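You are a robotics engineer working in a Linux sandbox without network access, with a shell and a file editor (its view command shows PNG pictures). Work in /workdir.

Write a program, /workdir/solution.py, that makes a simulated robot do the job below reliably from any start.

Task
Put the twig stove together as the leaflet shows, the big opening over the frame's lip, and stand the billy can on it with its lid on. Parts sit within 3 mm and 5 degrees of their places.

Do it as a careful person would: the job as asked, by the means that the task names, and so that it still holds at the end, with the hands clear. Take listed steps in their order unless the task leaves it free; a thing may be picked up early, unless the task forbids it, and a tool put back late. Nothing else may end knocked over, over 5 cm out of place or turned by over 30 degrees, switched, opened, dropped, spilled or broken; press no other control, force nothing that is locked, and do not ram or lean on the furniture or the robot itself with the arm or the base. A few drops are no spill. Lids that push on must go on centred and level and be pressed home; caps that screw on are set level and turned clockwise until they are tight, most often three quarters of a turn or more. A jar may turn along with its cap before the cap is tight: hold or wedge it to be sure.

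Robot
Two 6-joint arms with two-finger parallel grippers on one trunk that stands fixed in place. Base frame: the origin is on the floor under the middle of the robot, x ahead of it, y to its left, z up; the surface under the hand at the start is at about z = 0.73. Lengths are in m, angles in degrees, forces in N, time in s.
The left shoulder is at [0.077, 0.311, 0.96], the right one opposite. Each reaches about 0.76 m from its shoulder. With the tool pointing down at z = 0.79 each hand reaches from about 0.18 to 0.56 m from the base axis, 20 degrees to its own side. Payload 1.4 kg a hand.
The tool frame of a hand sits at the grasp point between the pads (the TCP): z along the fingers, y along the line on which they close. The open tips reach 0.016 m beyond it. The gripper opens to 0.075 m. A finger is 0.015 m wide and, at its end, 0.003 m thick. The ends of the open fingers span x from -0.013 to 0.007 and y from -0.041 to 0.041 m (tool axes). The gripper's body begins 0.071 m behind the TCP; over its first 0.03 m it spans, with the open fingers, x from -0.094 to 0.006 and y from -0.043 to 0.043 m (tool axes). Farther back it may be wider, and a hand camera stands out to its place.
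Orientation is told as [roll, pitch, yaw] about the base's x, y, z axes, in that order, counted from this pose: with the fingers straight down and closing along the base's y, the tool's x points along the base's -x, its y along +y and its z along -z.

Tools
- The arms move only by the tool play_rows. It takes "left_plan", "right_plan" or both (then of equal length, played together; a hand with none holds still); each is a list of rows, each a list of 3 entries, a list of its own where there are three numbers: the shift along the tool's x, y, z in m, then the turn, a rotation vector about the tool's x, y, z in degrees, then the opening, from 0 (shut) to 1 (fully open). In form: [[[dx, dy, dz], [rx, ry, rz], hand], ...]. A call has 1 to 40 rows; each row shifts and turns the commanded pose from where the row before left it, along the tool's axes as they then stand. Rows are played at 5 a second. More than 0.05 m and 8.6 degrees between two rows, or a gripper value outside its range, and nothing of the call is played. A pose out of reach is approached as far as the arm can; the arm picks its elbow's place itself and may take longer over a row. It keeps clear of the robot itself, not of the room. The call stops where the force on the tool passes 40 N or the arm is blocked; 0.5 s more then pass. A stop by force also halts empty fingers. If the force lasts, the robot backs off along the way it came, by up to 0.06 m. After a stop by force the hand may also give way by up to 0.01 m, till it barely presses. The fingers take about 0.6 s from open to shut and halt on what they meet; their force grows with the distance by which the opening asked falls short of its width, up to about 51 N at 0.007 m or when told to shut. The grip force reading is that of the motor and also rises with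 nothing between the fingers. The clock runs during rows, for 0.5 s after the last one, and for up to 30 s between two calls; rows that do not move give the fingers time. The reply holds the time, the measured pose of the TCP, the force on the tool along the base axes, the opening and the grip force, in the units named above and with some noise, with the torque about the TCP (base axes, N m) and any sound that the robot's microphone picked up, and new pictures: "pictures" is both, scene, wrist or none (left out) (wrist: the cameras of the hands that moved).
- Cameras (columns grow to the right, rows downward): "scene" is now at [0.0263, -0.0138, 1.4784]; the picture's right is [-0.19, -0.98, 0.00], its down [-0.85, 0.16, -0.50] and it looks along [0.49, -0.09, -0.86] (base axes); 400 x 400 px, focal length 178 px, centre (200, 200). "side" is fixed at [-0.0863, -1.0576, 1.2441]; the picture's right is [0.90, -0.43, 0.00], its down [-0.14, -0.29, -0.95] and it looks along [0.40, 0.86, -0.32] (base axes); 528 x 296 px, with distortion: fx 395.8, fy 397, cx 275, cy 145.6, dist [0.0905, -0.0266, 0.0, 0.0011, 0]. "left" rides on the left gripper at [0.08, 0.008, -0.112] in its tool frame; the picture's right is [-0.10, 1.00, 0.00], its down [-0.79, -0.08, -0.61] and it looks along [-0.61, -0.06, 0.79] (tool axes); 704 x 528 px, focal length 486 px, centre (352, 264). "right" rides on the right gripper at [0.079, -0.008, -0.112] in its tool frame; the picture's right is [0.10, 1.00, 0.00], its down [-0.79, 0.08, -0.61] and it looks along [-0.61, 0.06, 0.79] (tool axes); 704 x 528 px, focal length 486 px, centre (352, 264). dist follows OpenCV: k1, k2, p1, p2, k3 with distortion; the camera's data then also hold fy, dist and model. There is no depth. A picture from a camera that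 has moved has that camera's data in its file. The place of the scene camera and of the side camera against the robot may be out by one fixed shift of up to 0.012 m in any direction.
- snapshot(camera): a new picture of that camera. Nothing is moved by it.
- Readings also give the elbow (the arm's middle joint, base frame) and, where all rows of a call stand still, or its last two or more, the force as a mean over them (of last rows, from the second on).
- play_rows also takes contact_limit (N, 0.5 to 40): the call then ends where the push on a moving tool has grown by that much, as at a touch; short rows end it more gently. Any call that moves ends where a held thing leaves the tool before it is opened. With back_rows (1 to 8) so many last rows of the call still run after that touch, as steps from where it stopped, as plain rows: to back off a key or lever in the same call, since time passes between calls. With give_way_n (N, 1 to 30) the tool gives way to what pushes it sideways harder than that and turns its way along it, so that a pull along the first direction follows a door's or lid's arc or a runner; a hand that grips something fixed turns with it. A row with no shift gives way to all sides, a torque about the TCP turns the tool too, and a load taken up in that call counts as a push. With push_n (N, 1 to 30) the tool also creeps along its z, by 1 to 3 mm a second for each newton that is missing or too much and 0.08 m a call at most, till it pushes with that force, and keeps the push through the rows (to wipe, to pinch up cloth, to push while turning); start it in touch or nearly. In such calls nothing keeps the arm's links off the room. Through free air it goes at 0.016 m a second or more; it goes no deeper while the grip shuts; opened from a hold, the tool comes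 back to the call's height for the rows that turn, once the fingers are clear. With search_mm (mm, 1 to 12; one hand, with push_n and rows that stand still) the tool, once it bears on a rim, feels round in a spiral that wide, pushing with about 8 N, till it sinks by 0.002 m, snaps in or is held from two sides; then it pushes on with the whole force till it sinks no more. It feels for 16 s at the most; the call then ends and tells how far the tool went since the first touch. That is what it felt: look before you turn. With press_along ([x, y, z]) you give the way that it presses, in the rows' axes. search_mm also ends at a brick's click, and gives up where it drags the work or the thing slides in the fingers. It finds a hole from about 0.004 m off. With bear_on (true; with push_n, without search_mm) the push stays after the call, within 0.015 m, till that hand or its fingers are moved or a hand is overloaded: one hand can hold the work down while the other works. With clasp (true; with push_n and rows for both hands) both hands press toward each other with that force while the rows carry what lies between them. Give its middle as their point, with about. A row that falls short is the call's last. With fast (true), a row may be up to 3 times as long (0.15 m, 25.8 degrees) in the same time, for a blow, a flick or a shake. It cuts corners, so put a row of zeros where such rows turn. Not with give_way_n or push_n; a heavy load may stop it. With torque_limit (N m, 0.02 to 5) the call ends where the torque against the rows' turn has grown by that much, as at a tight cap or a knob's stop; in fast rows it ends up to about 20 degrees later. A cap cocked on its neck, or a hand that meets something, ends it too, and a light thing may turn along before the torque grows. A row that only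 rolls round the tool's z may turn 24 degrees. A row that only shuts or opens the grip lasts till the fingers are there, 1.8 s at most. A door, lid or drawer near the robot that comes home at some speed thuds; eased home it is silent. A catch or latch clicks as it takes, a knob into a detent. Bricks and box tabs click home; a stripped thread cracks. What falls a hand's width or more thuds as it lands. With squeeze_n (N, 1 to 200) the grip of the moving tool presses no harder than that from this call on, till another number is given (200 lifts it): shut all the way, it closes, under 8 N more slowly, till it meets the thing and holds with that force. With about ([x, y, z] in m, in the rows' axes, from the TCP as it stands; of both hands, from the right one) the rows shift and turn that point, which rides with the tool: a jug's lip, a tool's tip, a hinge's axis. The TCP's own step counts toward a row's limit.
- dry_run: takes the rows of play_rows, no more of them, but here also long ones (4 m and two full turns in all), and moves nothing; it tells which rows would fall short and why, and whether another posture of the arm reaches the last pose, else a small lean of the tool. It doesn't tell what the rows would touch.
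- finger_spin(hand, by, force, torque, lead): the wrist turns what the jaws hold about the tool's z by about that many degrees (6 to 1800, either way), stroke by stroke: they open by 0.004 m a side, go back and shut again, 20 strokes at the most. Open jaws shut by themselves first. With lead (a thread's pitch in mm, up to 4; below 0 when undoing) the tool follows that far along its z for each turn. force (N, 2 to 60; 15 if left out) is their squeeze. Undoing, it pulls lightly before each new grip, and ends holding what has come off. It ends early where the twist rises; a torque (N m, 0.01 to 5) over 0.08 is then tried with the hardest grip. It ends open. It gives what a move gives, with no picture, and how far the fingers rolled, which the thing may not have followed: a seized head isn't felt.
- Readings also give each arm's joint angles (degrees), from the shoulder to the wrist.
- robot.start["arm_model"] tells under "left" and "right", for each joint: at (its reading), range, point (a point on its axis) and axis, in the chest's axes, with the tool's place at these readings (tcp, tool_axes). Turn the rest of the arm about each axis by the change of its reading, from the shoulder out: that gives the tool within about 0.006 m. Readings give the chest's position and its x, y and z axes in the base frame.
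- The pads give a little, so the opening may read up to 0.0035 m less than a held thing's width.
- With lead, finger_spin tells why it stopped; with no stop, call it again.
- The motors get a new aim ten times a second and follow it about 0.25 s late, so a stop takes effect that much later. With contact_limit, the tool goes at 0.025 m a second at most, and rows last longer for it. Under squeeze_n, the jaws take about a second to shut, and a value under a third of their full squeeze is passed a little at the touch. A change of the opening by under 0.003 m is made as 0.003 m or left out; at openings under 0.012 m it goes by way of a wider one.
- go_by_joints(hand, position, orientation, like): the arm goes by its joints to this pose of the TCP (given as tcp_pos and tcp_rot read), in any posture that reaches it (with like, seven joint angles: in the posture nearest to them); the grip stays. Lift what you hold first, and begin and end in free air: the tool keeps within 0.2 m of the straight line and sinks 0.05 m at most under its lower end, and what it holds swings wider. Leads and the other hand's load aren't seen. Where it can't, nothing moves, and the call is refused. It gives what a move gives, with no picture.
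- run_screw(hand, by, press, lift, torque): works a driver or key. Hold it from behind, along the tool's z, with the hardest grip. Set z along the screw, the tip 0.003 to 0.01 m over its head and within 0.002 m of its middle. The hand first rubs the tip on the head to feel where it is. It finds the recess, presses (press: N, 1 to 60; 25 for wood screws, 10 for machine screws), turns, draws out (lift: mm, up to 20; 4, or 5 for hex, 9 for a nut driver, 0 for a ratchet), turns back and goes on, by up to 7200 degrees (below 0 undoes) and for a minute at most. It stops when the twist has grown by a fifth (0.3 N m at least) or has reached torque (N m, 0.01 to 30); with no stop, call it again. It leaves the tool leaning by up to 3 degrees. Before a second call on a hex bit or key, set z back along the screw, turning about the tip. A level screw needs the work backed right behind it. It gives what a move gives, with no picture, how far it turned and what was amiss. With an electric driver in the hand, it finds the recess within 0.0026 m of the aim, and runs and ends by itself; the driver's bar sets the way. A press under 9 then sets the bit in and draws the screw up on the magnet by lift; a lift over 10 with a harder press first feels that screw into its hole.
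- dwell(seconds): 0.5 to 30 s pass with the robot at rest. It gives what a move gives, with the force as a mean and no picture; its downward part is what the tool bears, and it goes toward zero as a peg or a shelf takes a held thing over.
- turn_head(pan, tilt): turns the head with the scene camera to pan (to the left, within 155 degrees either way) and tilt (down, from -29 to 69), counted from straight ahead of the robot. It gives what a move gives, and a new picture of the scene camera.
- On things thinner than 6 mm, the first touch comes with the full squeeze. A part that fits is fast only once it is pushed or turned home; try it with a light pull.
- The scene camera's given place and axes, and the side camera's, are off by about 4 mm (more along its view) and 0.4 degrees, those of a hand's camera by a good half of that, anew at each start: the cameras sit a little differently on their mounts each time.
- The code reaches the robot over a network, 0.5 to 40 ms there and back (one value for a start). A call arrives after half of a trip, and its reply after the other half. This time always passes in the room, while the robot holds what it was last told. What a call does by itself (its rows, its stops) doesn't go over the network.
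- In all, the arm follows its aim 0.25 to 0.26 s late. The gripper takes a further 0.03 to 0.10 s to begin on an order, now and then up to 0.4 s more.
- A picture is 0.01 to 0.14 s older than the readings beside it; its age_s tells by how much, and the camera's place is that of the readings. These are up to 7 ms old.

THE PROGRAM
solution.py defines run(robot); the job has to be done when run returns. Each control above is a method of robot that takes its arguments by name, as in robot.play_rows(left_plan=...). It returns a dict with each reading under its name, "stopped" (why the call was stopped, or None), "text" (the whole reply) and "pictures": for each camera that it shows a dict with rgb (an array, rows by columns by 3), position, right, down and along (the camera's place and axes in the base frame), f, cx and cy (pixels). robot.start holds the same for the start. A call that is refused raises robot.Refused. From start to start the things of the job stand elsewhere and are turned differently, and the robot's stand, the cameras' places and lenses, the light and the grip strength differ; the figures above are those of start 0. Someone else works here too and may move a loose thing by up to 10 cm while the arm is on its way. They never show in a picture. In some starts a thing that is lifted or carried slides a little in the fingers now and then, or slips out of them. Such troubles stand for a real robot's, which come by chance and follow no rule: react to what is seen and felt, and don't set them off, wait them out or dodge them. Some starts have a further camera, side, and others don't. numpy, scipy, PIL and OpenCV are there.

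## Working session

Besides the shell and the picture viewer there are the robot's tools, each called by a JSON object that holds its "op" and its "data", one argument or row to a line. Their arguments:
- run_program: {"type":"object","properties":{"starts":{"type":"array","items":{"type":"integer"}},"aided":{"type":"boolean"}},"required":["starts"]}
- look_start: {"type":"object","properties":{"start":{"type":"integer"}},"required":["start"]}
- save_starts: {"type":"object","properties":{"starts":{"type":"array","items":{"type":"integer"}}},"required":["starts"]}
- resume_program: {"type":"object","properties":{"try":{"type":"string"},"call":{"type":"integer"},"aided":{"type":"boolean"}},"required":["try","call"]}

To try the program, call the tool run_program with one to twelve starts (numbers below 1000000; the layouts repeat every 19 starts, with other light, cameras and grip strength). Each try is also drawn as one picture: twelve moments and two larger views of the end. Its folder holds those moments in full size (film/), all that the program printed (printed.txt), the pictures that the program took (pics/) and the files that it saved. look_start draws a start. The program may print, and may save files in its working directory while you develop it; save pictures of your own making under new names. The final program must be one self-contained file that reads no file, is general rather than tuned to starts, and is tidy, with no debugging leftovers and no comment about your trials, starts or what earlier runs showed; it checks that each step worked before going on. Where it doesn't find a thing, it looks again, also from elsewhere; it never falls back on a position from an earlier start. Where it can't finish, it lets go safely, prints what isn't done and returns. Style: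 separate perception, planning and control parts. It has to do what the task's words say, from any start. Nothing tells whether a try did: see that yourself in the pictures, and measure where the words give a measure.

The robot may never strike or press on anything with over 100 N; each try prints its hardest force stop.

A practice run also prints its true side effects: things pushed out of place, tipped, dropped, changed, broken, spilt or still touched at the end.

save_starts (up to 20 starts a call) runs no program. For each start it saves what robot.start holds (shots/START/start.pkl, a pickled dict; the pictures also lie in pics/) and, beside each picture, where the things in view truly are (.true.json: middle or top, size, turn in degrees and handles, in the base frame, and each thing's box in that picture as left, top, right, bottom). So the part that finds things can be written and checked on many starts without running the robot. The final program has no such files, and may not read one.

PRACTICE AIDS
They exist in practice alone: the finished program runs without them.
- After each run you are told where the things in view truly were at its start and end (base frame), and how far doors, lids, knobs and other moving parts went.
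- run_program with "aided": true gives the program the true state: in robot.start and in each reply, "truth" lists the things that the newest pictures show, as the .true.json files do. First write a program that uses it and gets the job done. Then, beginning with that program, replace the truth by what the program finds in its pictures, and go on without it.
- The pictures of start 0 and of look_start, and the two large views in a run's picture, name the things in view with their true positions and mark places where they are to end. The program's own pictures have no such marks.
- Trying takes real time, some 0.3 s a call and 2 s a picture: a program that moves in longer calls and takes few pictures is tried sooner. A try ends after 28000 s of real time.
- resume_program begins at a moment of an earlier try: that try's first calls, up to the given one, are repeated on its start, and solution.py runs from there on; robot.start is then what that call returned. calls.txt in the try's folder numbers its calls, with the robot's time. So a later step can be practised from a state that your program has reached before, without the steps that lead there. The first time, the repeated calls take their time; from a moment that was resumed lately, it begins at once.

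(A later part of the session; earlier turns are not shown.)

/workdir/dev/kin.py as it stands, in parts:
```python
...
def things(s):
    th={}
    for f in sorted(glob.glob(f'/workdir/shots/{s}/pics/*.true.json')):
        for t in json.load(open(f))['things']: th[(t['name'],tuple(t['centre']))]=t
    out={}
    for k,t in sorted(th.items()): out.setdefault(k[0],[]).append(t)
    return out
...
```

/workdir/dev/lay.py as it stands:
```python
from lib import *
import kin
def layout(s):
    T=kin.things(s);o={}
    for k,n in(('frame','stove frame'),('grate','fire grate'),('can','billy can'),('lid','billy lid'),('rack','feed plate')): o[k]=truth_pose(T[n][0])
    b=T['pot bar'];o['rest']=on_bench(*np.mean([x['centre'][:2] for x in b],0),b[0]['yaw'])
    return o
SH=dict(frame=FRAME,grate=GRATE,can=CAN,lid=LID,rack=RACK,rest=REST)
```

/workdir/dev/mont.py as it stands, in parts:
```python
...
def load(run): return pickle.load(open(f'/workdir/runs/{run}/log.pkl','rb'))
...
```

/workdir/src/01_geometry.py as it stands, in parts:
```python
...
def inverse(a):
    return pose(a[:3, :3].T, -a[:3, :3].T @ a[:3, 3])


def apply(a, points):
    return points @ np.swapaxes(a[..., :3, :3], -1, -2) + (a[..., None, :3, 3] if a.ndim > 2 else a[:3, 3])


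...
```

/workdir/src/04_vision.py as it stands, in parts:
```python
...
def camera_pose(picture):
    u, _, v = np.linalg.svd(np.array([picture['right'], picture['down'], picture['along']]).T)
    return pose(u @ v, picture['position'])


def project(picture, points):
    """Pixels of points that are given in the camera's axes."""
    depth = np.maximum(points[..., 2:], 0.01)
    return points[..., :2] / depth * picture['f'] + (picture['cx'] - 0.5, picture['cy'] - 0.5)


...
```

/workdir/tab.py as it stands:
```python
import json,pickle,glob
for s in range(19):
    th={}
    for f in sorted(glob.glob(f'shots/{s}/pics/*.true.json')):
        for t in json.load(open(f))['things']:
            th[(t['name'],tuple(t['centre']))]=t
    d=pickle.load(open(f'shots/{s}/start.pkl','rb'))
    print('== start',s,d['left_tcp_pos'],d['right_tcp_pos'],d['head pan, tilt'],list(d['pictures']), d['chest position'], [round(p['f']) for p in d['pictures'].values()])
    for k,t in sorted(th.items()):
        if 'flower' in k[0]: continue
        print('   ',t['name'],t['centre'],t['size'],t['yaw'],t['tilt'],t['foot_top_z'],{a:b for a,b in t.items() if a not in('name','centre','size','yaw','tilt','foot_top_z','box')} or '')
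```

```bash
cd /workdir; python3 tab.py; cat dev/u5.py; cat dev/u3.py; cat dev/e7.py | head -80
```

```text
== start 0 [0.2609, 0.4651, 0.9683] [0.313, -0.1182, 0.9693] [-10.8, 59.7] ['scene', 'right', 'left', 'side'] [0.0, 0.0002, 0.96] [178, 486, 486, 396]
    bar rest [0.32, 0.05, 0.738] [0.08, 0.07, 0.016] -101.0 0 [0.73, 0.746] 
    billy can [0.528, -0.247, 0.764] [0.129, 0.088, 0.068] -173.0 0 [0.73, 0.798] 
    billy lid [0.383, -0.311, 0.745] [0.09, 0.09, 0.03] -171.0 0 [0.73, 0.76] 
    feed plate [0.433, 0.131, 0.786] [0.099, 0.002, 0.1] -72.0 2 [0.736, 0.836] 
    fire grate [0.346, -0.157, 0.749] [0.098, 0.098, 0.038] -138.0 0 [0.73, 0.768] 
    pot bar [0.3, 0.054, 0.747] [0.128, 0.002, 0.03] -101.0 0 [0.732, 0.762] 
    pot bar [0.341, 0.046, 0.747] [0.128, 0.002, 0.03] -101.0 0 [0.732, 0.762] 
    stove frame [0.543, -0.038, 0.78] [0.124, 0.16, 0.1] -68.0 0 [0.73, 0.83] 
    vent plate [0.48, 0.147, 0.786] [0.099, 0.002, 0.1] -72.0 2 [0.736, 0.836] 
    vent plate [0.528, 0.162, 0.786] [0.099, 0.002, 0.1] -72.0 2 [0.736, 0.836] 
    vent plate [0.575, 0.178, 0.786] [0.099, 0.002, 0.1] -72.0 2 [0.736, 0.836] 
== start 1 [0.2676, 0.4542, 0.9687] [0.2998, -0.1467, 0.9691] [-13.6, 65.8] ['scene', 'right', 'left', 'side'] [-0.0, 0.0001, 0.96] [167, 486, 486, 320]
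    bar rest [0.383, -0.083, 0.738] [0.08, 0.07, 0.016] -58.0 0 [0.73, 0.746] 
    billy can [0.541, -0.258, 0.764] [0.129, 0.088, 0.068] 110.0 0 [0.73, 0.798] 
    billy lid [0.365, -0.361, 0.745] [0.09, 0.09, 0.03] -128.0 0 [0.73, 0.76] 
    cell tray [0.405, 0.565, 0.739] [0.17, 0.13, 0.018] -92.0 0 [0.73, 0.748] 
    feed plate [0.381, 0.174, 0.786] [0.099, 0.002, 0.1] -106.0 2 [0.736, 0.836] 
    fire grate [0.372, -0.22, 0.749] [0.098, 0.098, 0.038] -97.0 0 [0.73, 0.768] 
    pot bar [0.365, -0.094, 0.747] [0.128, 0.002, 0.03] -58.0 0 [0.732, 0.762] 
    pot bar [0.4, -0.072, 0.747] [0.128, 0.002, 0.03] -58.0 0 [0.732, 0.762] 
    stove frame [0.602, -0.042, 0.78] [0.124, 0.16, 0.1] -71.0 0 [0.73, 0.83] 
    vent plate [0.429, 0.161, 0.786] [0.099, 0.002, 0.1] -106.0 2 [0.736, 0.836] 
    vent plate [0.477, 0.147, 0.786] [0.099, 0.002, 0.1] -106.0 2 [0.736, 0.836] 
    vent plate [0.525, 0.134, 0.786] [0.099, 0.002, 0.1] -106.0 2 [0.736, 0.836] 
== start 2 [0.3134, 0.2362, 1.0113] [0.2638, -0.0708, 0.9703] [-2.4, 57.7] ['scene', 'right', 'left', 'side'] [0.0, -0.0001, 0.9599] [201, 486, 486, 396]
    bar rest [0.383, 0.162, 0.738] [0.08, 0.07, 0.016] -89.0 0 [0.73, 0.746] 
    billy can [0.522, -0.181, 0.764] [0.129, 0.088, 0.068] 103.0 0 [0.73, 0.798] 
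    billy lid [0.368, -0.251, 0.745] [0.09, 0.09, 0.03] -112.0 0 [0.73, 0.76] 
    drier end [0.592, 0.442, 0.828] [0.018, 0.096, 0.184] -90.0 0 [0.736, 0.92] 
    feed plate [0.483, 0.241, 0.786] [0.099, 0.002, 0.1] -76.0 2 [0.736, 0.836] 
    fire grate [0.387, -0.097, 0.749] [0.098, 0.098, 0.038] -93.0 0 [0.73, 0.768] 
    plate holder [0.558, 0.26, 0.741] [0.125, 0.19, 0.022] -76.0 0 [0.73, 0.752] 
    pot bar [0.362, 0.162, 0.747] [0.128, 0.002, 0.03] -89.0 0 [0.732, 0.762] 
    pot bar [0.404, 0.163, 0.747] [0.128, 0.002, 0.03] -89.0 0 [0.732, 0.762] 
    stove frame [0.602, 0.02, 0.78] [0.124, 0.16, 0.1] -77.0 0 [0.73, 0.83] 
    vent plate [0.531, 0.253, 0.786] [0.099, 0.002, 0.1] -76.0 2 [0.736, 0.836] 
    vent plate [0.58, 0.265, 0.786] [0.099, 0.002, 0.1] -76.0 2 [0.736, 0.836] 
    vent plate [0.628, 0.277, 0.786] [0.099, 0.002, 0.1] -76.0 2 [0.736, 0.836] 
== start 3 [0.2245, 0.5029, 0.9686] [0.3212, -0.0909, 0.9698] [7.8, 61.7] ['scene', 'right', 'left', 'side'] [0.0001, -0.0002, 0.9602] [164, 486, 486, 396]
    bar rest [0.377, 0.077, 0.738] [0.08, 0.07, 0.016] -64.0 0 [0.73, 0.746] 
    billy can [0.568, -0.109, 0.764] [0.129, 0.088, 0.068] 76.0 0 [0.73, 0.798] 
    billy lid [0.371, -0.281, 0.745] [0.09, 0.09, 0.03] 174.0 0 [0.73, 0.76] 
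    feed plate [0.407, 0.263, 0.786] [0.099, 0.002, 0.1] -101.0 2 [0.736, 0.836] 
    fire grate [0.358, -0.127, 0.749] [0.098, 0.098, 0.038] 48.0 0 [0.73, 0.768] 
    pot bar [0.358, 0.068, 0.747] [0.128, 0.002, 0.03] -64.0 0 [0.732, 0.762] 
    pot bar [0.396, 0.086, 0.747] [0.128, 0.002, 0.03] -64.0 0 [0.732, 0.762] 
    stove frame [0.527, 0.087, 0.78] [0.124, 0.16, 0.1] -88.0 0 [0.73, 0.83] 
    vent plate [0.456, 0.254, 0.786] [0.099, 0.002, 0.1] -101.0 2 [0.736, 0.836] 
    vent plate [0.505, 0.245, 0.786] [0.099, 0.002, 0.1] -101.0 2 [0.736, 0.836] 
    vent plate [0.554, 0.236, 0.786] [0.099, 0.002, 0.1] -101.0 2 [0.736, 0.836] 
== start 4 [0.3234, 0.2811, 1.0193] [0.2712, -0.0197, 0.9699] [-0.4, 59.5] ['scene', 'right', 'left', 'side'] [-0.0001, -0.0001, 0.9599] [158, 486, 486, 378]
    bar rest [0.332, 0.086, 0.738] [0.08, 0.07, 0.016] -112.0 0 [0.73, 0.746] 
    billy can [0.572, -0.128, 0.764] [0.129, 0.088, 0.068] 106.0 0 [0.73, 0.798] 
    billy lid [0.344, -0.207, 0.745] [0.09, 0.09, 0.03] -93.0 0 [0.73, 0.76] 
    drier end [0.542, 0.492, 0.828] [0.018, 0.096, 0.184] -90.0 0 [0.736, 0.92] 
    feed plate [0.469, 0.298, 0.786] [0.099, 0.002, 0.1] -80.0 2 [0.736, 0.836] 
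    fire grate [0.351, -0.074, 0.749] [0.098, 0.098, 0.038] 7.0 0 [0.73, 0.768] 
    plate holder [0.545, 0.311, 0.741] [0.125, 0.19, 0.022] -80.0 0 [0.73, 0.752] 
    pot bar [0.313, 0.094, 0.747] [0.128, 0.002, 0.03] -112.0 0 [0.732, 0.762] 
    pot bar [0.352, 0.078, 0.747] [0.128, 0.002, 0.03] -112.0 0 [0.732, 0.762] 
    stove frame [0.517, 0.102, 0.78] [0.124, 0.16, 0.1] 98.0 0 [0.73, 0.83] 
    vent plate [0.518, 0.306, 0.786] [0.099, 0.002, 0.1] -80.0 2 [0.736, 0.836] 
    vent plate [0.567, 0.315, 0.786] [0.099, 0.002, 0.1] -80.0 2 [0.736, 0.836] 
    vent plate [0.616, 0.323, 0.786] [0.099, 0.002, 0.1] -80.0 2 [0.736, 0.836] 
== start 5 [0.2507, 0.4758, 0.9689] [0.3056, -0.1319, 0.9907] [-6.2, 59.0] ['scene', 'right', 'left', 'side'] [0.0001, 0.0001, 0.9601] [163, 486, 486, 336]
    bar rest [0.37, 0.044, 0.738] [0.08, 0.07, 0.016] -96.0 0 [0.73, 0.746] 
    billy can [0.554, -0.241, 0.764] [0.129, 0.088, 0.068] -106.0 0 [0.73, 0.798] 
    billy lid [0.406, -0.257, 0.745] [0.09, 0.09, 0.03] 93.0 0 [0.73, 0.76] 
    feed plate [0.481, 0.231, 0.786] [0.099, 0.002, 0.1] -80.0 2 [0.736, 0.836] 
    fire grate [0.401, -0.109, 0.749] [0.098, 0.098, 0.038] -88.0 0 [0.73, 0.768] 
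    pot bar [0.349, 0.046, 0.747] [0.128, 0.002, 0.03] -96.0 0 [0.732, 0.762] 
    pot bar [0.391, 0.042, 0.747] [0.128, 0.002, 0.03] -96.0 0 [0.732, 0.762] 
    stove frame [0.578, -0.038, 0.78] [0.124, 0.16, 0.1] 129.0 0 [0.73, 0.83] 
    vent plate [0.53, 0.24, 0.786] [0.099, 0.002, 0.1] -80.0 2 [0.736, 0.836] 
    vent plate [0.579, 0.249, 0.786] [0.099, 0.002, 0.1] -80.0 2 [0.736, 0.836] 
    vent plate [0.629, 0.258, 0.786] [0.099, 0.002, 0.1] -80.0 2 [0.736, 0.836] 
== start 6 [0.2674, 0.4564, 0.9642] [0.3136, -0.1115, 0.9941] [-5.1, 51.6] ['scene', 'right', 'left', 'side'] [0.0001, 0.0001, 0.96] [162, 486, 486, 380]
    bar rest [0.374, -0.075, 0.738] [0.08, 0.07, 0.016] -79.0 0 [0.73, 0.746] 
    billy can [0.511, -0.249, 0.764] [0.129, 0.088, 0.068] -91.0 0 [0.73, 0.798] 
    billy lid [0.479, -0.394, 0.745] [0.09, 0.09, 0.03] 77.0 0 [0.73, 0.76] 
    cell tray [0.355, 0.565, 0.739] [0.17, 0.13, 0.018] -92.0 0 [0.73, 0.748] 
    feed plate [0.474, 0.194, 0.786] [0.099, 0.002, 0.1] -128.0 2 [0.736, 0.836] 
    fire grate [0.375, -0.254, 0.749] [0.098, 0.098, 0.038] 66.0 0 [0.73, 0.768] 
    pot bar [0.354, -0.079, 0.747] [0.128, 0.002, 0.03] -79.0 0 [0.732, 0.762] 
    pot bar [0.395, -0.071, 0.747] [0.128, 0.002, 0.03] -79.0 0 [0.732, 0.762] 
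    stove frame [0.532, -0.053, 0.78] [0.124, 0.16, 0.1] -80.0 0 [0.73, 0.83] 
    vent plate [0.513, 0.163, 0.786] [0.099, 0.002, 0.1] -128.0 2 [0.736, 0.836] 
    vent plate [0.552, 0.132, 0.786] [0.099, 0.002, 0.1] -128.0 2 [0.736, 0.836] 
    vent plate [0.592, 0.102, 0.786] [0.099, 0.002, 0.1] -128.0 2 [0.736, 0.836] 
== start 7 [0.2512, 0.4761, 0.9688] [0.3072, -0.1298, 0.9688] [-3.6, 59.9] ['scene', 'right', 'left', 'side'] [0.0001, -0.0001, 0.96] [178, 486, 486, 396]
    bar rest [0.325, 0.008, 0.738] [0.08, 0.07, 0.016] -79.0 0 [0.73, 0.746] 
    billy can [0.589, -0.193, 0.764] [0.129, 0.088, 0.068] 174.0 0 [0.73, 0.798] 
    billy lid [0.44, -0.324, 0.745] [0.09, 0.09, 0.03] 5.0 0 [0.73, 0.76] 
    cell tray [0.355, 0.615, 0.739] [0.17, 0.13, 0.018] -92.0 0 [0.73, 0.748] 
    feed plate [0.425, 0.195, 0.786] [0.099, 0.002, 0.1] -87.0 2 [0.736, 0.836] 
    fire grate [0.431, -0.194, 0.749] [0.098, 0.098, 0.038] -66.0 0 [0.73, 0.768] 
    pot bar [0.305, 0.003, 0.747] [0.128, 0.002, 0.03] -79.0 0 [0.732, 0.762] 
    pot bar [0.346, 0.012, 0.747] [0.128, 0.002, 0.03] -79.0 0 [0.732, 0.762] 
    stove frame [0.528, 0.004, 0.78] [0.124, 0.16, 0.1] -146.0 0 [0.73, 0.83] 
    vent plate [0.475, 0.198, 0.786] [0.099, 0.002, 0.1] -87.0 2 [0.736, 0.836] 
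    vent plate [0.525, 0.2, 0.786] [0.099, 0.002, 0.1] -87.0 2 [0.736, 0.836] 
    vent plate [0.575, 0.203, 0.786] [0.099, 0.002, 0.1] -87.0 2 [0.736, 0.836] 
== start 8 [0.3359, 0.2602, 0.9934] [0.2715, -0.019, 0.9712] [10.2, 61.1] ['scene', 'right', 'left', 'side'] [-0.0001, -0.0002, 0.9599] [176, 486, 486, 396]
    bar rest [0.343, 0.14, 0.738] [0.08, 0.07, 0.016] -107.0 0 [0.73, 0.746] 
    billy can [0.496, -0.14, 0.764] [0.129, 0.088, 0.068] 80.0 0 [0.73, 0.798] 
    billy lid [0.359, -0.212, 0.745] [0.09, 0.09, 0.03] 77.0 0 [0.73, 0.76] 
    drier end [0.542, 0.492, 0.828] [0.018, 0.096, 0.184] -90.0 0 [0.736, 0.92] 
    feed plate [0.371, 0.32, 0.786] [0.099, 0.002, 0.1] -101.0 2 [0.736, 0.836] 
    fire grate [0.361, -0.056, 0.749] [0.098, 0.098, 0.038] -21.0 0 [0.73, 0.768] 
    plate holder [0.447, 0.306, 0.741] [0.125, 0.19, 0.022] -101.0 0 [0.73, 0.752] 
    pot bar [0.323, 0.147, 0.747] [0.128, 0.002, 0.03] -107.0 0 [0.732, 0.762] 
    pot bar [0.363, 0.134, 0.747] [0.128, 0.002, 0.03] -107.0 0 [0.732, 0.762] 
    stove frame [0.493, 0.111, 0.78] [0.124, 0.16, 0.1] -88.0 0 [0.73, 0.83] 
    vent plate [0.421, 0.311, 0.786] [0.099, 0.002, 0.1] -101.0 2 [0.736, 0.836] 
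    vent plate [0.47, 0.302, 0.786] [0.099, 0.002, 0.1] -101.0 2 [0.736, 0.836] 
    vent plate [0.519, 0.292, 0.786] [0.099, 0.002, 0.1] -101.0 2 [0.736, 0.836] 
== start 9 [0.2395, 0.489, 1.0246] [0.2549, -0.0948, 1.0216] [-9.0, 60.6] ['scene', 'right', 'left', 'side'] [-0.0002, 0.0001, 0.96] [159, 486, 486, 323]
    billy can [0.524, -0.159, 0.764] [0.129, 0.088, 0.068] 18.0 0 [0.73, 0.798] 
    billy lid [0.392, -0.325, 0.745] [0.09, 0.09, 0.03] 114.0 0 [0.73, 0.76] 
    feed plate [0.408, 0.182, 0.786] [0.099, 0.002, 0.1] -81.0 2 [0.736, 0.836] 
    fire grate [0.356, -0.158, 0.749] [0.098, 0.098, 0.038] 22.0 0 [0.73, 0.768] 
    pot bar [0.305, 0.164, 0.747] [0.128, 0.002, 0.03] -96.0 0 [0.732, 0.762] 
    pot bar [0.346, 0.159, 0.747] [0.128, 0.002, 0.03] -96.0 0 [0.732, 0.762] 
    stove frame [0.499, -0.004, 0.78] [0.124, 0.16, 0.1] -87.0 0 [0.73, 0.83] 
    vent plate [0.458, 0.19, 0.786] [0.099, 0.002, 0.1] -81.0 2 [0.736, 0.836] 
    vent plate [0.507, 0.198, 0.786] [0.099, 0.002, 0.1] -81.0 2 [0.736, 0.836] 
    vent plate [0.556, 0.205, 0.786] [0.099, 0.002, 0.1] -81.0 2 [0.736, 0.836] 
== start 10 [0.2576, 0.4665, 0.969] [0.3094, -0.1237, 0.9703] [-8.2, 57.7] ['scene', 'right', 'left', 'side'] [-0.0001, -0.0001, 0.96] [196, 486, 486, 330]
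    bar rest [0.407, -0.017, 0.738] [0.08, 0.07, 0.016] -91.0 0 [0.73, 0.746] 
    billy can [0.505, -0.258, 0.764] [0.129, 0.088, 0.068] -92.0 0 [0.73, 0.798] 
    billy lid [0.375, -0.319, 0.745] [0.09, 0.09, 0.03] 33.0 0 [0.73, 0.76] 
    cell tray [0.405, 0.615, 0.739] [0.17, 0.13, 0.018] -92.0 0 [0.73, 0.748] 
    feed plate [0.379, 0.176, 0.786] [0.099, 0.002, 0.1] -82.0 2 [0.736, 0.836] 
    fire grate [0.369, -0.161, 0.749] [0.098, 0.098, 0.038] -81.0 0 [0.73, 0.768] 
    pot bar [0.386, -0.017, 0.747] [0.128, 0.002, 0.03] -91.0 0 [0.732, 0.762] 
    pot bar [0.428, -0.018, 0.747] [0.128, 0.002, 0.03] -91.0 0 [0.732, 0.762] 
    stove frame [0.582, -0.027, 0.78] [0.124, 0.16, 0.1] 27.0 0 [0.73, 0.83] 
    vent plate [0.429, 0.183, 0.786] [0.099, 0.002, 0.1] -82.0 2 [0.736, 0.836] 
    vent plate [0.478, 0.19, 0.786] [0.099, 0.002, 0.1] -82.0 2 [0.736, 0.836] 
    vent plate [0.528, 0.196, 0.786] [0.099, 0.002, 0.1] -82.0 2 [0.736, 0.836] 
== start 11 [0.2624, 0.4639, 0.9663] [0.3079, -0.1266, 0.9695] [-12.3, 68.8] ['scene', 'right', 'left', 'side'] [0.0002, -0.0002, 0.9599] [161, 486, 486, 344]
    bar rest [0.309, -0.009, 0.738] [0.08, 0.07, 0.016] -78.0 0 [0.73, 0.746] 
    billy can [0.545, -0.239, 0.764] [0.129, 0.088, 0.068] -84.0 0 [0.73, 0.798] 
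    billy lid [0.377, -0.385, 0.745] [0.09, 0.09, 0.03] 169.0 0 [0.73, 0.76] 
    cell tray [0.355, 0.565, 0.739] [0.17, 0.13, 0.018] -92.0 0 [0.73, 0.748] 
    feed plate [0.4, 0.176, 0.786] [0.099, 0.002, 0.1] -105.0 2 [0.736, 0.836] 
    fire grate [0.408, -0.24, 0.749] [0.098, 0.098, 0.038] 116.0 0 [0.73, 0.768] 
    pot bar [0.289, -0.013, 0.747] [0.128, 0.002, 0.03] -78.0 0 [0.732, 0.762] 
    pot bar [0.33, -0.004, 0.747] [0.128, 0.002, 0.03] -78.0 0 [0.732, 0.762] 
    stove frame [0.496, -0.041, 0.78] [0.124, 0.16, 0.1] -81.0 0 [0.73, 0.83] 
    vent plate [0.449, 0.164, 0.786] [0.099, 0.002, 0.1] -105.0 2 [0.736, 0.836] 
    vent plate [0.497, 0.151, 0.786] [0.099, 0.002, 0.1] -105.0 2 [0.736, 0.836] 
    vent plate [0.545, 0.138, 0.786] [0.099, 0.002, 0.1] -105.0 2 [0.736, 0.836] 
== start 12 [0.2585, 0.4649, 1.0251] [0.3015, -0.1406, 1.0012] [-8.7, 57.7] ['scene', 'right', 'left', 'side'] [-0.0003, -0.0002, 0.9601] [189, 486, 486, 368]
    billy can [0.523, -0.274, 0.764] [0.129, 0.088, 0.068] -79.0 0 [0.73, 0.798] 
    billy lid [0.37, -0.295, 0.745] [0.09, 0.09, 0.03] 128.0 0 [0.73, 0.76] 
    cell tray [0.355, 0.615, 0.739] [0.17, 0.13, 0.018] -92.0 0 [0.73, 0.748] 
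    feed plate [0.44, 0.14, 0.786] [0.099, 0.002, 0.1] -64.0 2 [0.736, 0.836] 
    fire grate [0.354, -0.134, 0.749] [0.098, 0.098, 0.038] 152.0 0 [0.73, 0.768] 
    pot bar [0.298, 0.09, 0.747] [0.128, 0.002, 0.03] -103.0 0 [0.732, 0.762] 
    pot bar [0.338, 0.081, 0.747] [0.128, 0.002, 0.03] -103.0 0 [0.732, 0.762] 
    stove frame [0.544, -0.051, 0.78] [0.124, 0.16, 0.1] -72.0 0 [0.73, 0.83] 
    vent plate [0.485, 0.162, 0.786] [0.099, 0.002, 0.1] -64.0 2 [0.736, 0.836] 
    vent plate [0.531, 0.184, 0.786] [0.099, 0.002, 0.1] -64.0 2 [0.736, 0.836] 
    vent plate [0.576, 0.205, 0.786] [0.099, 0.002, 0.1] -64.0 2 [0.736, 0.836] 
== start 13 [0.271, 0.4513, 0.9931] [0.3673, -0.223, 0.969] [-10.5, 54.4] ['scene', 'right', 'left', 'side'] [0.0, -0.0001, 0.96] [182, 486, 486, 390]
    bar rest [0.374, -0.056, 0.738] [0.08, 0.07, 0.016] -84.0 0 [0.73, 0.746] 
    billy can [0.571, -0.268, 0.764] [0.129, 0.088, 0.068] -1.0 0 [0.73, 0.798] 
    billy lid [0.408, -0.371, 0.745] [0.09, 0.09, 0.03] -146.0 0 [0.73, 0.76] 
    cell tray [0.405, 0.565, 0.739] [0.17, 0.13, 0.018] -92.0 0 [0.73, 0.748] 
    feed plate [0.399, 0.199, 0.786] [0.099, 0.002, 0.1] -125.0 2 [0.736, 0.836] 
    fire grate [0.395, -0.232, 0.749] [0.098, 0.098, 0.038] 79.0 0 [0.73, 0.768] 
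    pot bar [0.353, -0.058, 0.747] [0.128, 0.002, 0.03] -84.0 0 [0.732, 0.762] 
    pot bar [0.395, -0.053, 0.747] [0.128, 0.002, 0.03] -84.0 0 [0.732, 0.762] 
    stove frame [0.519, -0.082, 0.78] [0.124, 0.16, 0.1] -97.0 0 [0.73, 0.83] 
    vent plate [0.44, 0.171, 0.786] [0.099, 0.002, 0.1] -125.0 2 [0.736, 0.836] 
    vent plate [0.481, 0.142, 0.786] [0.099, 0.002, 0.1] -125.0 2 [0.736, 0.836] 
    vent plate [0.522, 0.114, 0.786] [0.099, 0.002, 0.1] -125.0 2 [0.736, 0.836] 
== start 14 [0.2523, 0.4755, 1.0214] [0.3173, -0.1007, 0.9707] [-3.3, 58.2] ['scene', 'right', 'left', 'side'] [-0.0001, 0.0001, 0.9599] [167, 486, 486, 321]
    bar rest [0.336, 0.029, 0.738] [0.08, 0.07, 0.016] -86.0 0 [0.73, 0.746] 
    billy can [0.519, -0.188, 0.764] [0.129, 0.088, 0.068] -154.0 0 [0.73, 0.798] 
    billy lid [0.343, -0.303, 0.745] [0.09, 0.09, 0.03] -123.0 0 [0.73, 0.76] 
    feed plate [0.465, 0.185, 0.786] [0.099, 0.002, 0.1] -67.0 2 [0.736, 0.836] 
    fire grate [0.325, -0.148, 0.749] [0.098, 0.098, 0.038] 137.0 0 [0.73, 0.768] 
    pot bar [0.315, 0.027, 0.747] [0.128, 0.002, 0.03] -86.0 0 [0.732, 0.762] 
    pot bar [0.357, 0.03, 0.747] [0.128, 0.002, 0.03] -86.0 0 [0.732, 0.762] 
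    stove frame [0.499, -0.038, 0.78] [0.124, 0.16, 0.1] -87.0 0 [0.73, 0.83] 
    vent plate [0.512, 0.204, 0.786] [0.099, 0.002, 0.1] -67.0 2 [0.736, 0.836] 
    vent plate [0.558, 0.223, 0.786] [0.099, 0.002, 0.1] -67.0 2 [0.736, 0.836] 
    vent plate [0.604, 0.243, 0.786] [0.099, 0.002, 0.1] -67.0 2 [0.736, 0.836] 
== start 15 [0.2567, 0.473, 0.9962] [0.3122, -0.128, 0.9728] [-12.9, 55.3] ['scene', 'right', 'left', 'side'] [-0.0, -0.0001, 0.9599] [152, 486, 486, 342]
    bar rest [0.476, 0.005, 0.738] [0.08, 0.07, 0.016] -98.0 0 [0.73, 0.746] 
    billy can [0.662, -0.198, 0.764] [0.129, 0.088, 0.068] -89.0 0 [0.73, 0.798] 
    billy lid [0.397, -0.282, 0.745] [0.09, 0.09, 0.03] 20.0 0 [0.73, 0.76] 
    cell tray [0.455, 0.615, 0.739] [0.17, 0.13, 0.018] -92.0 0 [0.73, 0.748] 
    feed plate [0.409, 0.166, 0.786] [0.099, 0.002, 0.1] -73.0 2 [0.736, 0.836] 
    fire grate [0.543, -0.188, 0.749] [0.098, 0.098, 0.038] -83.0 0 [0.73, 0.768] 
    pot bar [0.456, 0.008, 0.747] [0.128, 0.002, 0.03] -98.0 0 [0.732, 0.762] 
    pot bar [0.497, 0.003, 0.747] [0.128, 0.002, 0.03] -98.0 0 [0.732, 0.762] 
    stove frame [0.64, -0.028, 0.78] [0.124, 0.16, 0.1] -71.0 0 [0.73, 0.83] 
    vent plate [0.456, 0.181, 0.786] [0.099, 0.002, 0.1] -73.0 2 [0.736, 0.836] 
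    vent plate [0.504, 0.195, 0.786] [0.099, 0.002, 0.1] -73.0 2 [0.736, 0.836] 
    vent plate [0.552, 0.21, 0.786] [0.099, 0.002, 0.1] -73.0 2 [0.736, 0.836] 
== start 16 [0.2229, 0.5015, 1.016] [0.2939, -0.4148, 0.9686] [1.3, 50.5] ['scene', 'right', 'left', 'side'] [0.0, 0.0001, 0.96] [156, 486, 486, 396]
    billy can [0.671, -0.091, 0.764] [0.129, 0.088, 0.068] -136.0 0 [0.73, 0.798] 
    billy lid [0.509, -0.219, 0.745] [0.09, 0.09, 0.03] 87.0 0 [0.73, 0.76] 
    feed plate [0.446, 0.271, 0.786] [0.099, 0.002, 0.1] -83.0 2 [0.736, 0.836] 
    fire grate [0.478, -0.074, 0.749] [0.098, 0.098, 0.038] -50.0 0 [0.73, 0.768] 
    pot bar [0.414, 0.115, 0.747] [0.128, 0.002, 0.03] -102.0 0 [0.732, 0.762] 
    pot bar [0.455, 0.106, 0.747] [0.128, 0.002, 0.03] -102.0 0 [0.732, 0.762] 
    stove frame [0.648, 0.09, 0.78] [0.124, 0.16, 0.1] -84.0 0 [0.73, 0.83] 
    vent plate [0.495, 0.277, 0.786] [0.099, 0.002, 0.1] -83.0 2 [0.736, 0.836] 
    vent plate [0.545, 0.283, 0.786] [0.099, 0.002, 0.1] -83.0 2 [0.736, 0.836] 
    vent plate [0.595, 0.289, 0.786] [0.099, 0.002, 0.1] -83.0 2 [0.736, 0.836] 
== start 17 [0.2657, 0.4629, 0.9961] [0.3027, -0.1386, 0.9703] [-12.6, 60.6] ['scene', 'right', 'left', 'side'] [-0.0001, -0.0, 0.9601] [172, 486, 486, 396]
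    bar rest [0.327, -0.025, 0.738] [0.08, 0.07, 0.016] -61.0 0 [0.73, 0.746] 
    billy can [0.511, -0.207, 0.764] [0.129, 0.088, 0.068] 79.0 0 [0.73, 0.798] 
    billy lid [0.327, -0.355, 0.745] [0.09, 0.09, 0.03] -79.0 0 [0.73, 0.76] 
    cell tray [0.355, 0.565, 0.739] [0.17, 0.13, 0.018] -92.0 0 [0.73, 0.748] 
    feed plate [0.374, 0.141, 0.786] [0.099, 0.002, 0.1] -79.0 2 [0.736, 0.836] 
    fire grate [0.347, -0.188, 0.749] [0.098, 0.098, 0.038] 27.0 0 [0.73, 0.768] 
    pot bar [0.309, -0.035, 0.747] [0.128, 0.002, 0.03] -61.0 0 [0.732, 0.762] 
    pot bar [0.346, -0.015, 0.747] [0.128, 0.002, 0.03] -61.0 0 [0.732, 0.762] 
    stove frame [0.514, -0.027, 0.78] [0.124, 0.16, 0.1] 178.0 0 [0.73, 0.83] 
    vent plate [0.423, 0.151, 0.786] [0.099, 0.002, 0.1] -79.0 2 [0.736, 0.836] 
    vent plate [0.472, 0.161, 0.786] [0.099, 0.002, 0.1] -79.0 2 [0.736, 0.836] 
    vent plate [0.521, 0.171, 0.786] [0.099, 0.002, 0.1] -79.0 2 [0.736, 0.836] 
== start 18 [0.2392, 0.4875, 0.968] [0.2624, -0.0715, 1.0137] [-1.1, 57.6] ['scene', 'right', 'left', 'side'] [-0.0, -0.0001, 0.96] [189, 486, 486, 396]
    bar rest [0.38, 0.077, 0.738] [0.08, 0.07, 0.016] -86.0 0 [0.73, 0.746] 
    billy can [0.538, -0.236, 0.764] [0.129, 0.088, 0.068] 87.0 0 [0.73, 0.798] 
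    billy lid [0.395, -0.232, 0.745] [0.09, 0.09, 0.03] -56.0 0 [0.73, 0.76] 
    feed plate [0.455, 0.227, 0.786] [0.099, 0.002, 0.1] -67.0 2 [0.736, 0.836] 
    fire grate [0.393, -0.081, 0.749] [0.098, 0.098, 0.038] -100.0 0 [0.73, 0.768] 
    pot bar [0.359, 0.076, 0.747] [0.128, 0.002, 0.03] -86.0 0 [0.732, 0.762] 
    pot bar [0.401, 0.078, 0.747] [0.128, 0.002, 0.03] -86.0 0 [0.732, 0.762] 
    stove frame [0.579, 0.037, 0.78] [0.124, 0.16, 0.1] 63.0 0 [0.73, 0.83] 
    vent plate [0.501, 0.247, 0.786] [0.099, 0.002, 0.1] -67.0 2 [0.736, 0.836] 
    vent plate [0.547, 0.267, 0.786] [0.099, 0.002, 0.1] -67.0 2 [0.736, 0.836] 
    vent plate [0.593, 0.287, 0.786] [0.099, 0.002, 0.1] -67.0 2 [0.736, 0.836] 
from lay import *
G=[(f,t,x) for f in(0,180) for t in range(-15,50,10) for x in(-20,0,20)]
GM=np.array([turn('z',f)@shift(x*MM,0,.092)@turn('y',-t)@TOOL_DOWN for f,t,x in G])
SITES=[turn('z',a)@shift(0,-.052,.012) for a in(0,90,180,270)]
sk=FRAME.skeleton();sk=sk[sk[:,2]<.021]
def slack(P,lift): return np.minimum(backward('left',P[...,None,:,:]@GM)[1],backward('left',P[...,None,:,:]@shift(z=lift)@GM)[1])
for s in range(19):
    o=layout(s);line_=f'{s:2d} F({o["frame"][0,3]:.2f},{o["frame"][1,3]:.2f},{yaw_of(o["frame"]):.0f})'
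    Fs=np.array([on_bench(x,y,a) for x in np.arange(.38,.66,.015) for y in np.arange(-.12,.2,.015) for a in range(0,360,10)])
    pts=apply(Fs,sk);cl=np.min([SH[k].distance(apply(inverse(o[k]),pts)).min(-1) for k in o if k!='frame'],0)
    for k in o:
        if k!='frame': cl=np.where(np.linalg.norm(Fs[:,:2,3]-o[k][:2,3],axis=1)<.1,-1,cl)
    Fs=Fs[cl>.01];Fs=np.vstack([o['frame'][None],Fs])
    pl=np.array([slack(Fs@S,.096) for S in SITES])
    for pull in(0,.04):
        R=shift(-pull)@o['rack'];pk=np.array([slack(R@S,.022) for S in RACK_SLOTS])
        M=np.minimum(pk[:,None,None],pl[None]).max(-1)
        sc=np.max([np.min([M[0,0],M[1,p[0]],M[2,p[1]],M[3,p[2]]],0) for p in itertools.permutations((1,2,3))],0)
        dy=(np.arctan2(Fs[:,1,0],Fs[:,0,0])/DEG-yaw_of(o['frame'])+180)%360-180;dd=np.linalg.norm(Fs[:,:2,3]-o['frame'][:2,3],axis=1)
        i=np.argmax(np.minimum(sc,12)-dd*40-abs(dy)*.05)
        line_+=f' | pick {pk.max(1).round()[2:]} now {sc[0]:.0f} best {sc[i]:.0f} at {Fs[i,0,3]:.2f},{Fs[i,1,3]:.2f} d {dd[i]*100:.0f} rot {dy[i]:.0f}'
    print(line_)
from lib import *
from scipy.optimize import minimize
import os
out=pickle.load(open('/tmp/fits.pkl','rb'))
none=lambda p:np.zeros(len(p),bool)
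def levers(h,q):
    c=forward(h,q);hand=apply(c.tool,np.array([-.04,0,-.12]));fore=c.points[2:4].mean(0)
    f=lambda m:(np.cross(m-c.points,[0,0,-1])*c.axes).sum(1)
    l=f(hand);l[1:3]=.6*l[1:3]+.4*f(fore)[1:3];return l
D={}
logs={}
for run,t,h,p,mount,X,W,ok,qq,r in out:
    if not ok or t in('billy lid','billy can'): continue
    ph=Photo(p,free_view(p,mount,1));f=ph.match(GROUP[t],[X],spread(2,1),none)
    if run not in logs: logs[run]=[(tt,rr) for tt,rr in mont.load(os.path.basename(run)) if 'left_tcp_pos' in rr]
    L=logs[run];k=[i for i,(tt,rr) in enumerate(L) if rr['t']==r['t']][0]
    C=camera_pose(p);q=backward(h,C@inverse(mount))[0];side=np.sign(q-backward(h,rd(L[k-1][1],h))[0])
    Wm=C@f.pose
    if GROUP[t][0][0].symmetry==2 and abs(yaw_of(inverse(W)@Wm))>90: W=W@turn('z',180)
    z=motion_between(Wm,W);A=adjoint(inverse(Wm));J=A@jacobian(h,q)
    D.setdefault((run,h),[]).append(dict(z=z,J=J,M=A@adjoint(C),l=levers(h,q),s=side,R=np.linalg.inv(f.information)+spread(.15,.1),t=t))
pickle.dump(D,open('/tmp/cal.pkl','wb'))
def run(robot):
    st=robot.start
    A={h:Arm(robot,h) for h in('left','right')}
    rng=np.random.default_rng(int(abs(st['left_tcp_pos'][0])*1e4+st['pictures']['scene']['f']*100))
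    try:
        keep('start',st)
        A['left'].go([0.27,0.43,1.0],[0,0,0]);A['right'].go([0.27,-0.43,1.0],[0,0,0])
        r=keep('head',robot.turn_head(pan=0,tilt=58))
        TR={}
        for t in st['truth']+r.get('truth',[]): TR[t['name']]=t
        def mid(n):
            if n=='plate holder':
                t=TR['feed plate'];a=np.radians(t['yaw']);return np.array(t['centre'])+.078*np.array([-np.sin(a),np.cos(a),0])
            if n=='bar rest' and n not in TR: return np.array(TR['pot bar']['centre'])
            return np.array(TR[n]['centre'])
        for h,names in(('right',['billy lid','fire grate','billy can','stove frame','bar rest']),('left',['plate holder','bar rest','stove frame'])):
            a=A[h];sy=.3 if h=='left' else -.3
            for n in names:
                c=mid(n);az0=np.degrees(np.arctan2(c[1]-sy,c[0]-.06));done=0
                for k in range(1000):
                    d=rng.uniform(.22,.32) if n in('plate holder','stove frame') else rng.uniform(.19,.28)
                    p,R=look_pose(st,h,c+rng.normal(size=3)*[.008,.008,0],az0+rng.uniform(-70,70),rng.uniform(8,62),d,px=(352,rng.uniform(90,150)))
                    if margin(h,p,R)>8 and low(p,R)>(.87 if n in('plate holder','stove frame','billy can') else .80) and p[0]>.2 and path_ok(h,a.p,a.R,np.r_[p[:2],max(p[2],.9)],R)>3 and (p[2]>.88 or p[0]<.36) and abs(p[1])<.4:
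                        a.go([p[0],p[1],max(p[2],.9)],R);a.go(p,R,pic='wrist',tag=n,hold=1);a.go([p[0],p[1],max(p[2],.9)],R);done+=1
                        if done==2: break
            a.go([0.27,sy*1.43,1.0],[0,0,0])
    finally: dump()
```

View /workdir/start0/pics/000_scene.png

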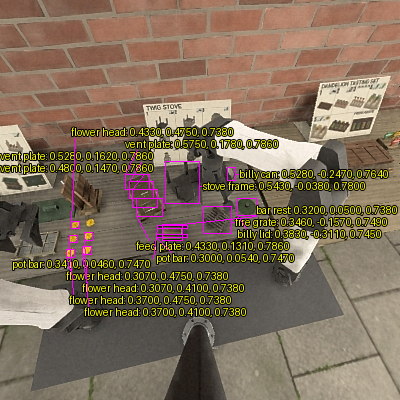

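View /workdir/start0/pics/000_side.png

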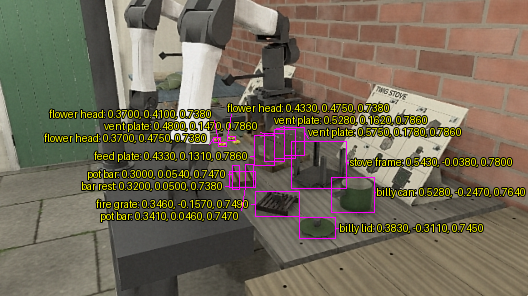

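```bash
cd /workdir/dev; cat u6.py; time python3 u5.py
```

```text
from lay import *
for tmax in(45,65):
  G=[(f,t,x) for f in(0,180) for t in range(-15,tmax+1,5) for x in(-20,0,20)]
  GM=np.array([turn('z',f)@shift(x*MM,0,.092)@turn('y',-t)@TOOL_DOWN for f,t,x in G])
  print('tmax',tmax,'rows rho, cols plane angle to radial; slack/tilt')
  for rho in(.42,.45,.48,.51,.54,.57,.60,.63):
    o=[]
    for a in(0,20,30,45,60,70,90):
        P=shift(.06+rho,.3,.742)@turn('z',a)
        s=np.minimum(backward('left',P@GM)[1],backward('left',P@shift(z=.096)@GM)[1]);i=s.argmax();ok=np.array(G)[s>5]
        o.append('%4.0f(%s)'%(s[i],'%3d..%2d'%(ok[:,1].min(),ok[:,1].max()) if len(ok) else '       '))
    print(rho,' '.join(o))
 0 F(0.56,-0.03,-68) | pick [52. 47.] now -69 best -1 at 0.44,-0.01 d 12 rot 68 | pick [58. 50.] now -69 best -5 at 0.49,0.00 d 8 rot -12
 1 F(0.62,-0.04,-71) | pick [32. 22.] now -101 best 7 at 0.50,-0.01 d 12 rot 81 | pick [37. 31.] now -101 best 7 at 0.50,-0.01 d 12 rot 81
 2 F(0.62,0.02,-77) | pick [ 35. -12.] now -77 best -12 at 0.55,0.06 d 8 rot 7 | pick [42. 31.] now -77 best 11 at 0.43,0.04 d 20 rot 7
 3 F(0.54,0.09,-88) | pick [32. 21.] now -33 best 14 at 0.53,0.09 d 2 rot 8 | pick [36. 29.] now -33 best 13 at 0.53,0.09 d 2 rot 8
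 4 F(0.50,0.10,98) | pick [ 23. -22.] now -22 best -22 at 0.50,0.10 d 0 rot 0 | pick [31. 19.] now 9 best 15 at 0.49,0.10 d 2 rot 12
 5 F(0.56,-0.05,129) | pick [ 32. -19.] now -137 best -19 at 0.53,-0.03 d 4 rot -29 | pick [40. 28.] now -137 best 14 at 0.38,0.16 d 28 rot 41
 6 F(0.55,-0.05,-80) | pick [38. -8.] now -48 best -8 at 0.40,0.04 d 18 rot -0 | pick [42. 30.] now -42 best 12 at 0.40,0.04 d 18 rot -0
 7 F(0.54,-0.01,-146) | pick [38. 28.] now -77 best 10 at 0.46,0.02 d 9 rot -4 | pick [42. 38.] now -77 best 10 at 0.46,0.02 d 9 rot -4
 8 F(0.51,0.11,-88) | pick [39. 34.] now 10 best 14 at 0.50,0.10 d 1 rot -2 | pick [43. 37.] now 10 best 14 at 0.50,0.10 d 1 rot -2
 9 F(0.52,-0.00,-87) | pick [46. 42.] now -20 best 11 at 0.43,0.03 d 10 rot -13 | pick [50. 44.] now -18 best 13 at 0.40,0.03 d 13 rot -13
10 F(0.57,-0.01,27) | pick [50. 43.] now -78 best -8 at 0.52,0.04 d 8 rot -7 | pick [51. 48.] now -78 best -6 at 0.52,0.04 d 8 rot -7
11 F(0.51,-0.04,-81) | pick [29. 17.] now -10 best 13 at 0.47,-0.01 d 5 rot 1 | pick [35. 28.] now -10 best 13 at 0.47,-0.01 d 5 rot 1
12 F(0.56,-0.05,-72) | pick [57. 50.] now -69 best -5 at 0.43,-0.01 d 14 rot -18 | pick [60. 55.] now -69 best -5 at 0.43,-0.01 d 14 rot -18
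13 F(0.54,-0.08,-97) | pick [40. 33.] now -89 best -1 at 0.49,-0.03 d 8 rot -173 | pick [40. 35.] now -89 best 3 at 0.49,-0.03 d 8 rot -173
14 F(0.52,-0.04,-87) | pick [47. 45.] now -41 best -2 at 0.49,0.04 d 9 rot 7 | pick [54. 46.] now -33 best -0 at 0.49,0.04 d 9 rot 7
15 F(0.66,-0.02,-71) | pick [53. 45.] now -118 best -1 at 0.38,-0.10 d 29 rot -29 | pick [56. 51.] now -118 best -1 at 0.38,-0.10 d 29 rot -29
16 F(0.67,0.09,-84) | pick [29. 12.] now -135 best 2 at 0.58,0.12 d 10 rot 114 | pick [35. 26.] now -135 best 3 at 0.58,0.12 d 10 rot 114
17 F(0.51,-0.04,178) | pick [55. 47.] now -40 best 2 at 0.47,0.00 d 6 rot -88 | pick [54. 53.] now -40 best 1 at 0.46,-0.03 d 6 rot -88
18 F(0.56,0.05,63) | pick [46. 42.] now -123 best 2 at 0.52,0.06 d 5 rot 37 | pick [52. 44.] now -123 best 4 at 0.52,0.08 d 6 rot 37
real	1m34.572s
user	1m8.058s
sys	0m26.574s
```

```bash
cd /workdir/dev; sed -e 's/pl=np.array(\[slack(Fs@S,.096) for S in SITES\])/pl=np.array([np.maximum(slack(Fs@S,.096),slack(Fs@S@turn("z",180),.096)) for S in SITES])/' -e 's/for x in(-20,0,20)\]/for x in(-20,20)]/' -e 's/range(-15,50,10)/range(-5,60,10)/' -e 's/range(0,360,10)/range(0,360,15)/' u5.py > u7.py; time python3 u7.py
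```

```text
 0 F(0.56,-0.03,-68) | pick [52. 47.] now -48 best 13 at 0.56,0.00 d 3 rot -7 | pick [58. 50.] now -48 best 13 at 0.56,0.00 d 3 rot -7
 1 F(0.62,-0.04,-71) | pick [32. 22.] now -76 best 6 at 0.55,-0.01 d 8 rot -4 | pick [37. 31.] now -76 best 9 at 0.55,-0.01 d 8 rot -4
 2 F(0.62,0.02,-77) | pick [35.  2.] now -53 best 2 at 0.58,0.03 d 4 rot 2 | pick [42. 32.] now -53 best 12 at 0.58,0.06 d 6 rot 2
 3 F(0.54,0.09,-88) | pick [31. 21.] now -20 best 14 at 0.55,0.09 d 0 rot 13 | pick [35. 29.] now -20 best 13 at 0.55,0.09 d 0 rot 13
 4 F(0.50,0.10,98) | pick [ 23. -22.] now -22 best -22 at 0.50,0.10 d 0 rot 0 | pick [31. 19.] now 19 best 19 at 0.50,0.10 d 0 rot 0
 5 F(0.56,-0.05,129) | pick [ 32. -13.] now -128 best -14 at 0.55,-0.03 d 3 rot -24 | pick [40. 31.] now -128 best 19 at 0.53,-0.01 d 5 rot -24
 6 F(0.55,-0.05,-80) | pick [38. 11.] now -15 best 11 at 0.50,-0.04 d 5 rot 80 | pick [42. 32.] now -15 best 14 at 0.50,-0.04 d 5 rot 80
 7 F(0.54,-0.01,-146) | pick [38. 30.] now -66 best 19 at 0.53,-0.01 d 1 rot -19 | pick [42. 38.] now -66 best 19 at 0.53,-0.01 d 1 rot -19
 8 F(0.51,0.11,-88) | pick [39. 34.] now 24 best 24 at 0.51,0.11 d 0 rot 0 | pick [43. 37.] now 23 best 23 at 0.51,0.11 d 0 rot 0
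 9 F(0.52,-0.00,-87) | pick [46. 42.] now 18 best 18 at 0.52,-0.00 d 0 rot 0 | pick [50. 44.] now 18 best 18 at 0.52,-0.00 d 0 rot 0
10 F(0.57,-0.01,27) | pick [50. 43.] now -59 best 13 at 0.56,0.00 d 2 rot -12 | pick [51. 48.] now -59 best 13 at 0.56,0.00 d 2 rot -12
11 F(0.51,-0.04,-81) | pick [29. 17.] now 12 best 12 at 0.51,-0.04 d 0 rot 0 | pick [35. 27.] now 12 best 12 at 0.51,-0.04 d 0 rot 0
12 F(0.56,-0.05,-72) | pick [57. 50.] now -45 best 19 at 0.53,-0.01 d 4 rot -3 | pick [60. 55.] now -45 best 19 at 0.53,-0.01 d 4 rot -3
13 F(0.54,-0.08,-97) | pick [40. 33.] now -69 best 19 at 0.53,-0.01 d 7 rot 22 | pick [40. 35.] now -69 best 19 at 0.53,-0.01 d 7 rot 22
14 F(0.52,-0.04,-87) | pick [47. 45.] now 10 best 18 at 0.50,-0.03 d 2 rot -3 | pick [54. 46.] now 10 best 18 at 0.50,-0.03 d 2 rot -3
15 F(0.66,-0.02,-71) | pick [53. 45.] now -91 best 29 at 0.41,-0.12 d 27 rot -19 | pick [56. 51.] now -91 best 29 at 0.41,-0.12 d 27 rot -19
16 F(0.67,0.09,-84) | pick [29. 12.] now -121 best 12 at 0.61,0.12 d 7 rot 24 | pick [35. 26.] now -121 best 13 at 0.61,0.12 d 7 rot 24
17 F(0.51,-0.04,178) | pick [55. 47.] now -18 best 14 at 0.50,-0.04 d 1 rot 2 | pick [54. 53.] now -18 best 14 at 0.50,-0.04 d 1 rot 2
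18 F(0.56,0.05,63) | pick [46. 42.] now -123 best 25 at 0.56,0.04 d 0 rot 42 | pick [52. 44.] now -123 best 25 at 0.56,0.04 d 0 rot 42
real	1m4.709s
user	0m50.183s
sys	0m14.699s
```

```bash
cd /workdir
cat dev/mont.py; cat > dev/w1.py <<'E'
from lay import *
import os
ims=[]
for d in sorted(glob.glob('/workdir/runs/009_*')+glob.glob('/workdir/runs/010_*')):
    L=mont.load(os.path.basename(d));r=[x for t,x in L if t=='head'][0];p=r['pictures']['scene']
    xs=np.arange(.80,.2,-.0025);ys=np.arange(.5,-.5,-.0025)
    P=np.stack(np.broadcast_arrays(xs[:,None],ys[None],BENCH_Z+.02),-1)
    g=project(p,apply(inverse(camera_pose(p)),P)).astype(np.float32)
    ims.append(cv2.remap(p['rgb'],g,None,cv2.INTER_LINEAR))
im=np.vstack([np.hstack(ims[i:i+4]) for i in range(0,16,4)])
cv2.imwrite('/workdir/v/a.png',im[...,::-1])
E
cd dev; python3 w1.py; python3 - <<'E'
import kin,glob,json
for s in range(19):
    T=kin.things(s)
    print(s,'rack y %.2f'%(T['vent plate'][1]['centre'][1]),{k:(round(min(t['centre'][1] for t in v),2),round(min(t['centre'][0] for t in v),2),round(max(t['centre'][0] for t in v),2),round(max(t['centre'][2]+t['size'][2]/2 for t in v),2)) for k,v in T.items() if k not in('stove frame','fire grate','billy can','billy lid','feed plate','vent plate','pot bar','bar rest','plate holder')})
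E
```

```text
import pickle,sys,cv2,numpy as np
def load(run): return pickle.load(open(f'/workdir/runs/{run}/log.pkl','rb'))
def grid(ims,n):
    h=max(i.shape[0] for i in ims);w=max(i.shape[1] for i in ims)
    ims=[cv2.copyMakeBorder(i,0,h-i.shape[0],0,w-i.shape[1],0) for i in ims]
    while len(ims)%n: ims.append(np.zeros_like(ims[0]))
    return np.vstack([np.hstack(ims[i:i+n]) for i in range(0,len(ims),n)])
def bright(im,g=0.65): return (255*(im/255.)**g).astype(np.uint8)
def pics(L,key=''):
    out=[]
    for tag,r in L:
        if tag.startswith(key):
            for c,p in r['pictures'].items(): out.append((tag,c,p,r))
    return out
def save(im,f='a'): cv2.imwrite(f'/workdir/v/{f}.png',np.ascontiguousarray(im[...,::-1]))
0 rack y 0.16 {'flower head': (0.41, 0.31, 0.43, 0.75)}
1 rack y 0.15 {'cell tray': (0.56, 0.41, 0.41, 0.75), 'flower head': (0.36, 0.36, 0.42, 0.75)}
2 rack y 0.27 {'drier end': (0.44, 0.59, 0.59, 0.92), 'flower head': (0.46, 0.36, 0.48, 0.75)}
3 rack y 0.24 {'flower head': (0.46, 0.31, 0.43, 0.75)}
4 rack y 0.32 {'drier end': (0.49, 0.54, 0.54, 0.92), 'flower head': (0.51, 0.31, 0.43, 0.75)}
5 rack y 0.25 {'flower head': (0.46, 0.36, 0.48, 0.75)}
6 rack y 0.13 {'cell tray': (0.56, 0.35, 0.35, 0.75), 'flower head': (0.36, 0.31, 0.37, 0.75)}
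7 rack y 0.20 {'cell tray': (0.61, 0.35, 0.35, 0.75), 'flower head': (0.41, 0.31, 0.37, 0.75)}
8 rack y 0.30 {'drier end': (0.49, 0.54, 0.54, 0.92), 'flower head': (0.51, 0.31, 0.43, 0.75)}
9 rack y 0.20 {'flower head': (0.46, 0.31, 0.43, 0.75)}
10 rack y 0.19 {'cell tray': (0.61, 0.41, 0.41, 0.75), 'flower head': (0.41, 0.36, 0.42, 0.75)}
11 rack y 0.15 {'cell tray': (0.56, 0.35, 0.35, 0.75), 'flower head': (0.36, 0.31, 0.37, 0.75)}
12 rack y 0.18 {'cell tray': (0.61, 0.35, 0.35, 0.75), 'flower head': (0.41, 0.31, 0.43, 0.75)}
13 rack y 0.14 {'cell tray': (0.56, 0.41, 0.41, 0.75), 'flower head': (0.36, 0.36, 0.42, 0.75)}
14 rack y 0.22 {'flower head': (0.41, 0.31, 0.43, 0.75)}
15 rack y 0.20 {'cell tray': (0.61, 0.46, 0.46, 0.75), 'flower head': (0.41, 0.41, 0.47, 0.75)}
16 rack y 0.28 {'flower head': (0.51, 0.41, 0.53, 0.75)}
17 rack y 0.16 {'cell tray': (0.56, 0.35, 0.35, 0.75), 'flower head': (0.36, 0.31, 0.37, 0.75)}
18 rack y 0.27 {'flower head': (0.46, 0.36, 0.48, 0.75)}
```

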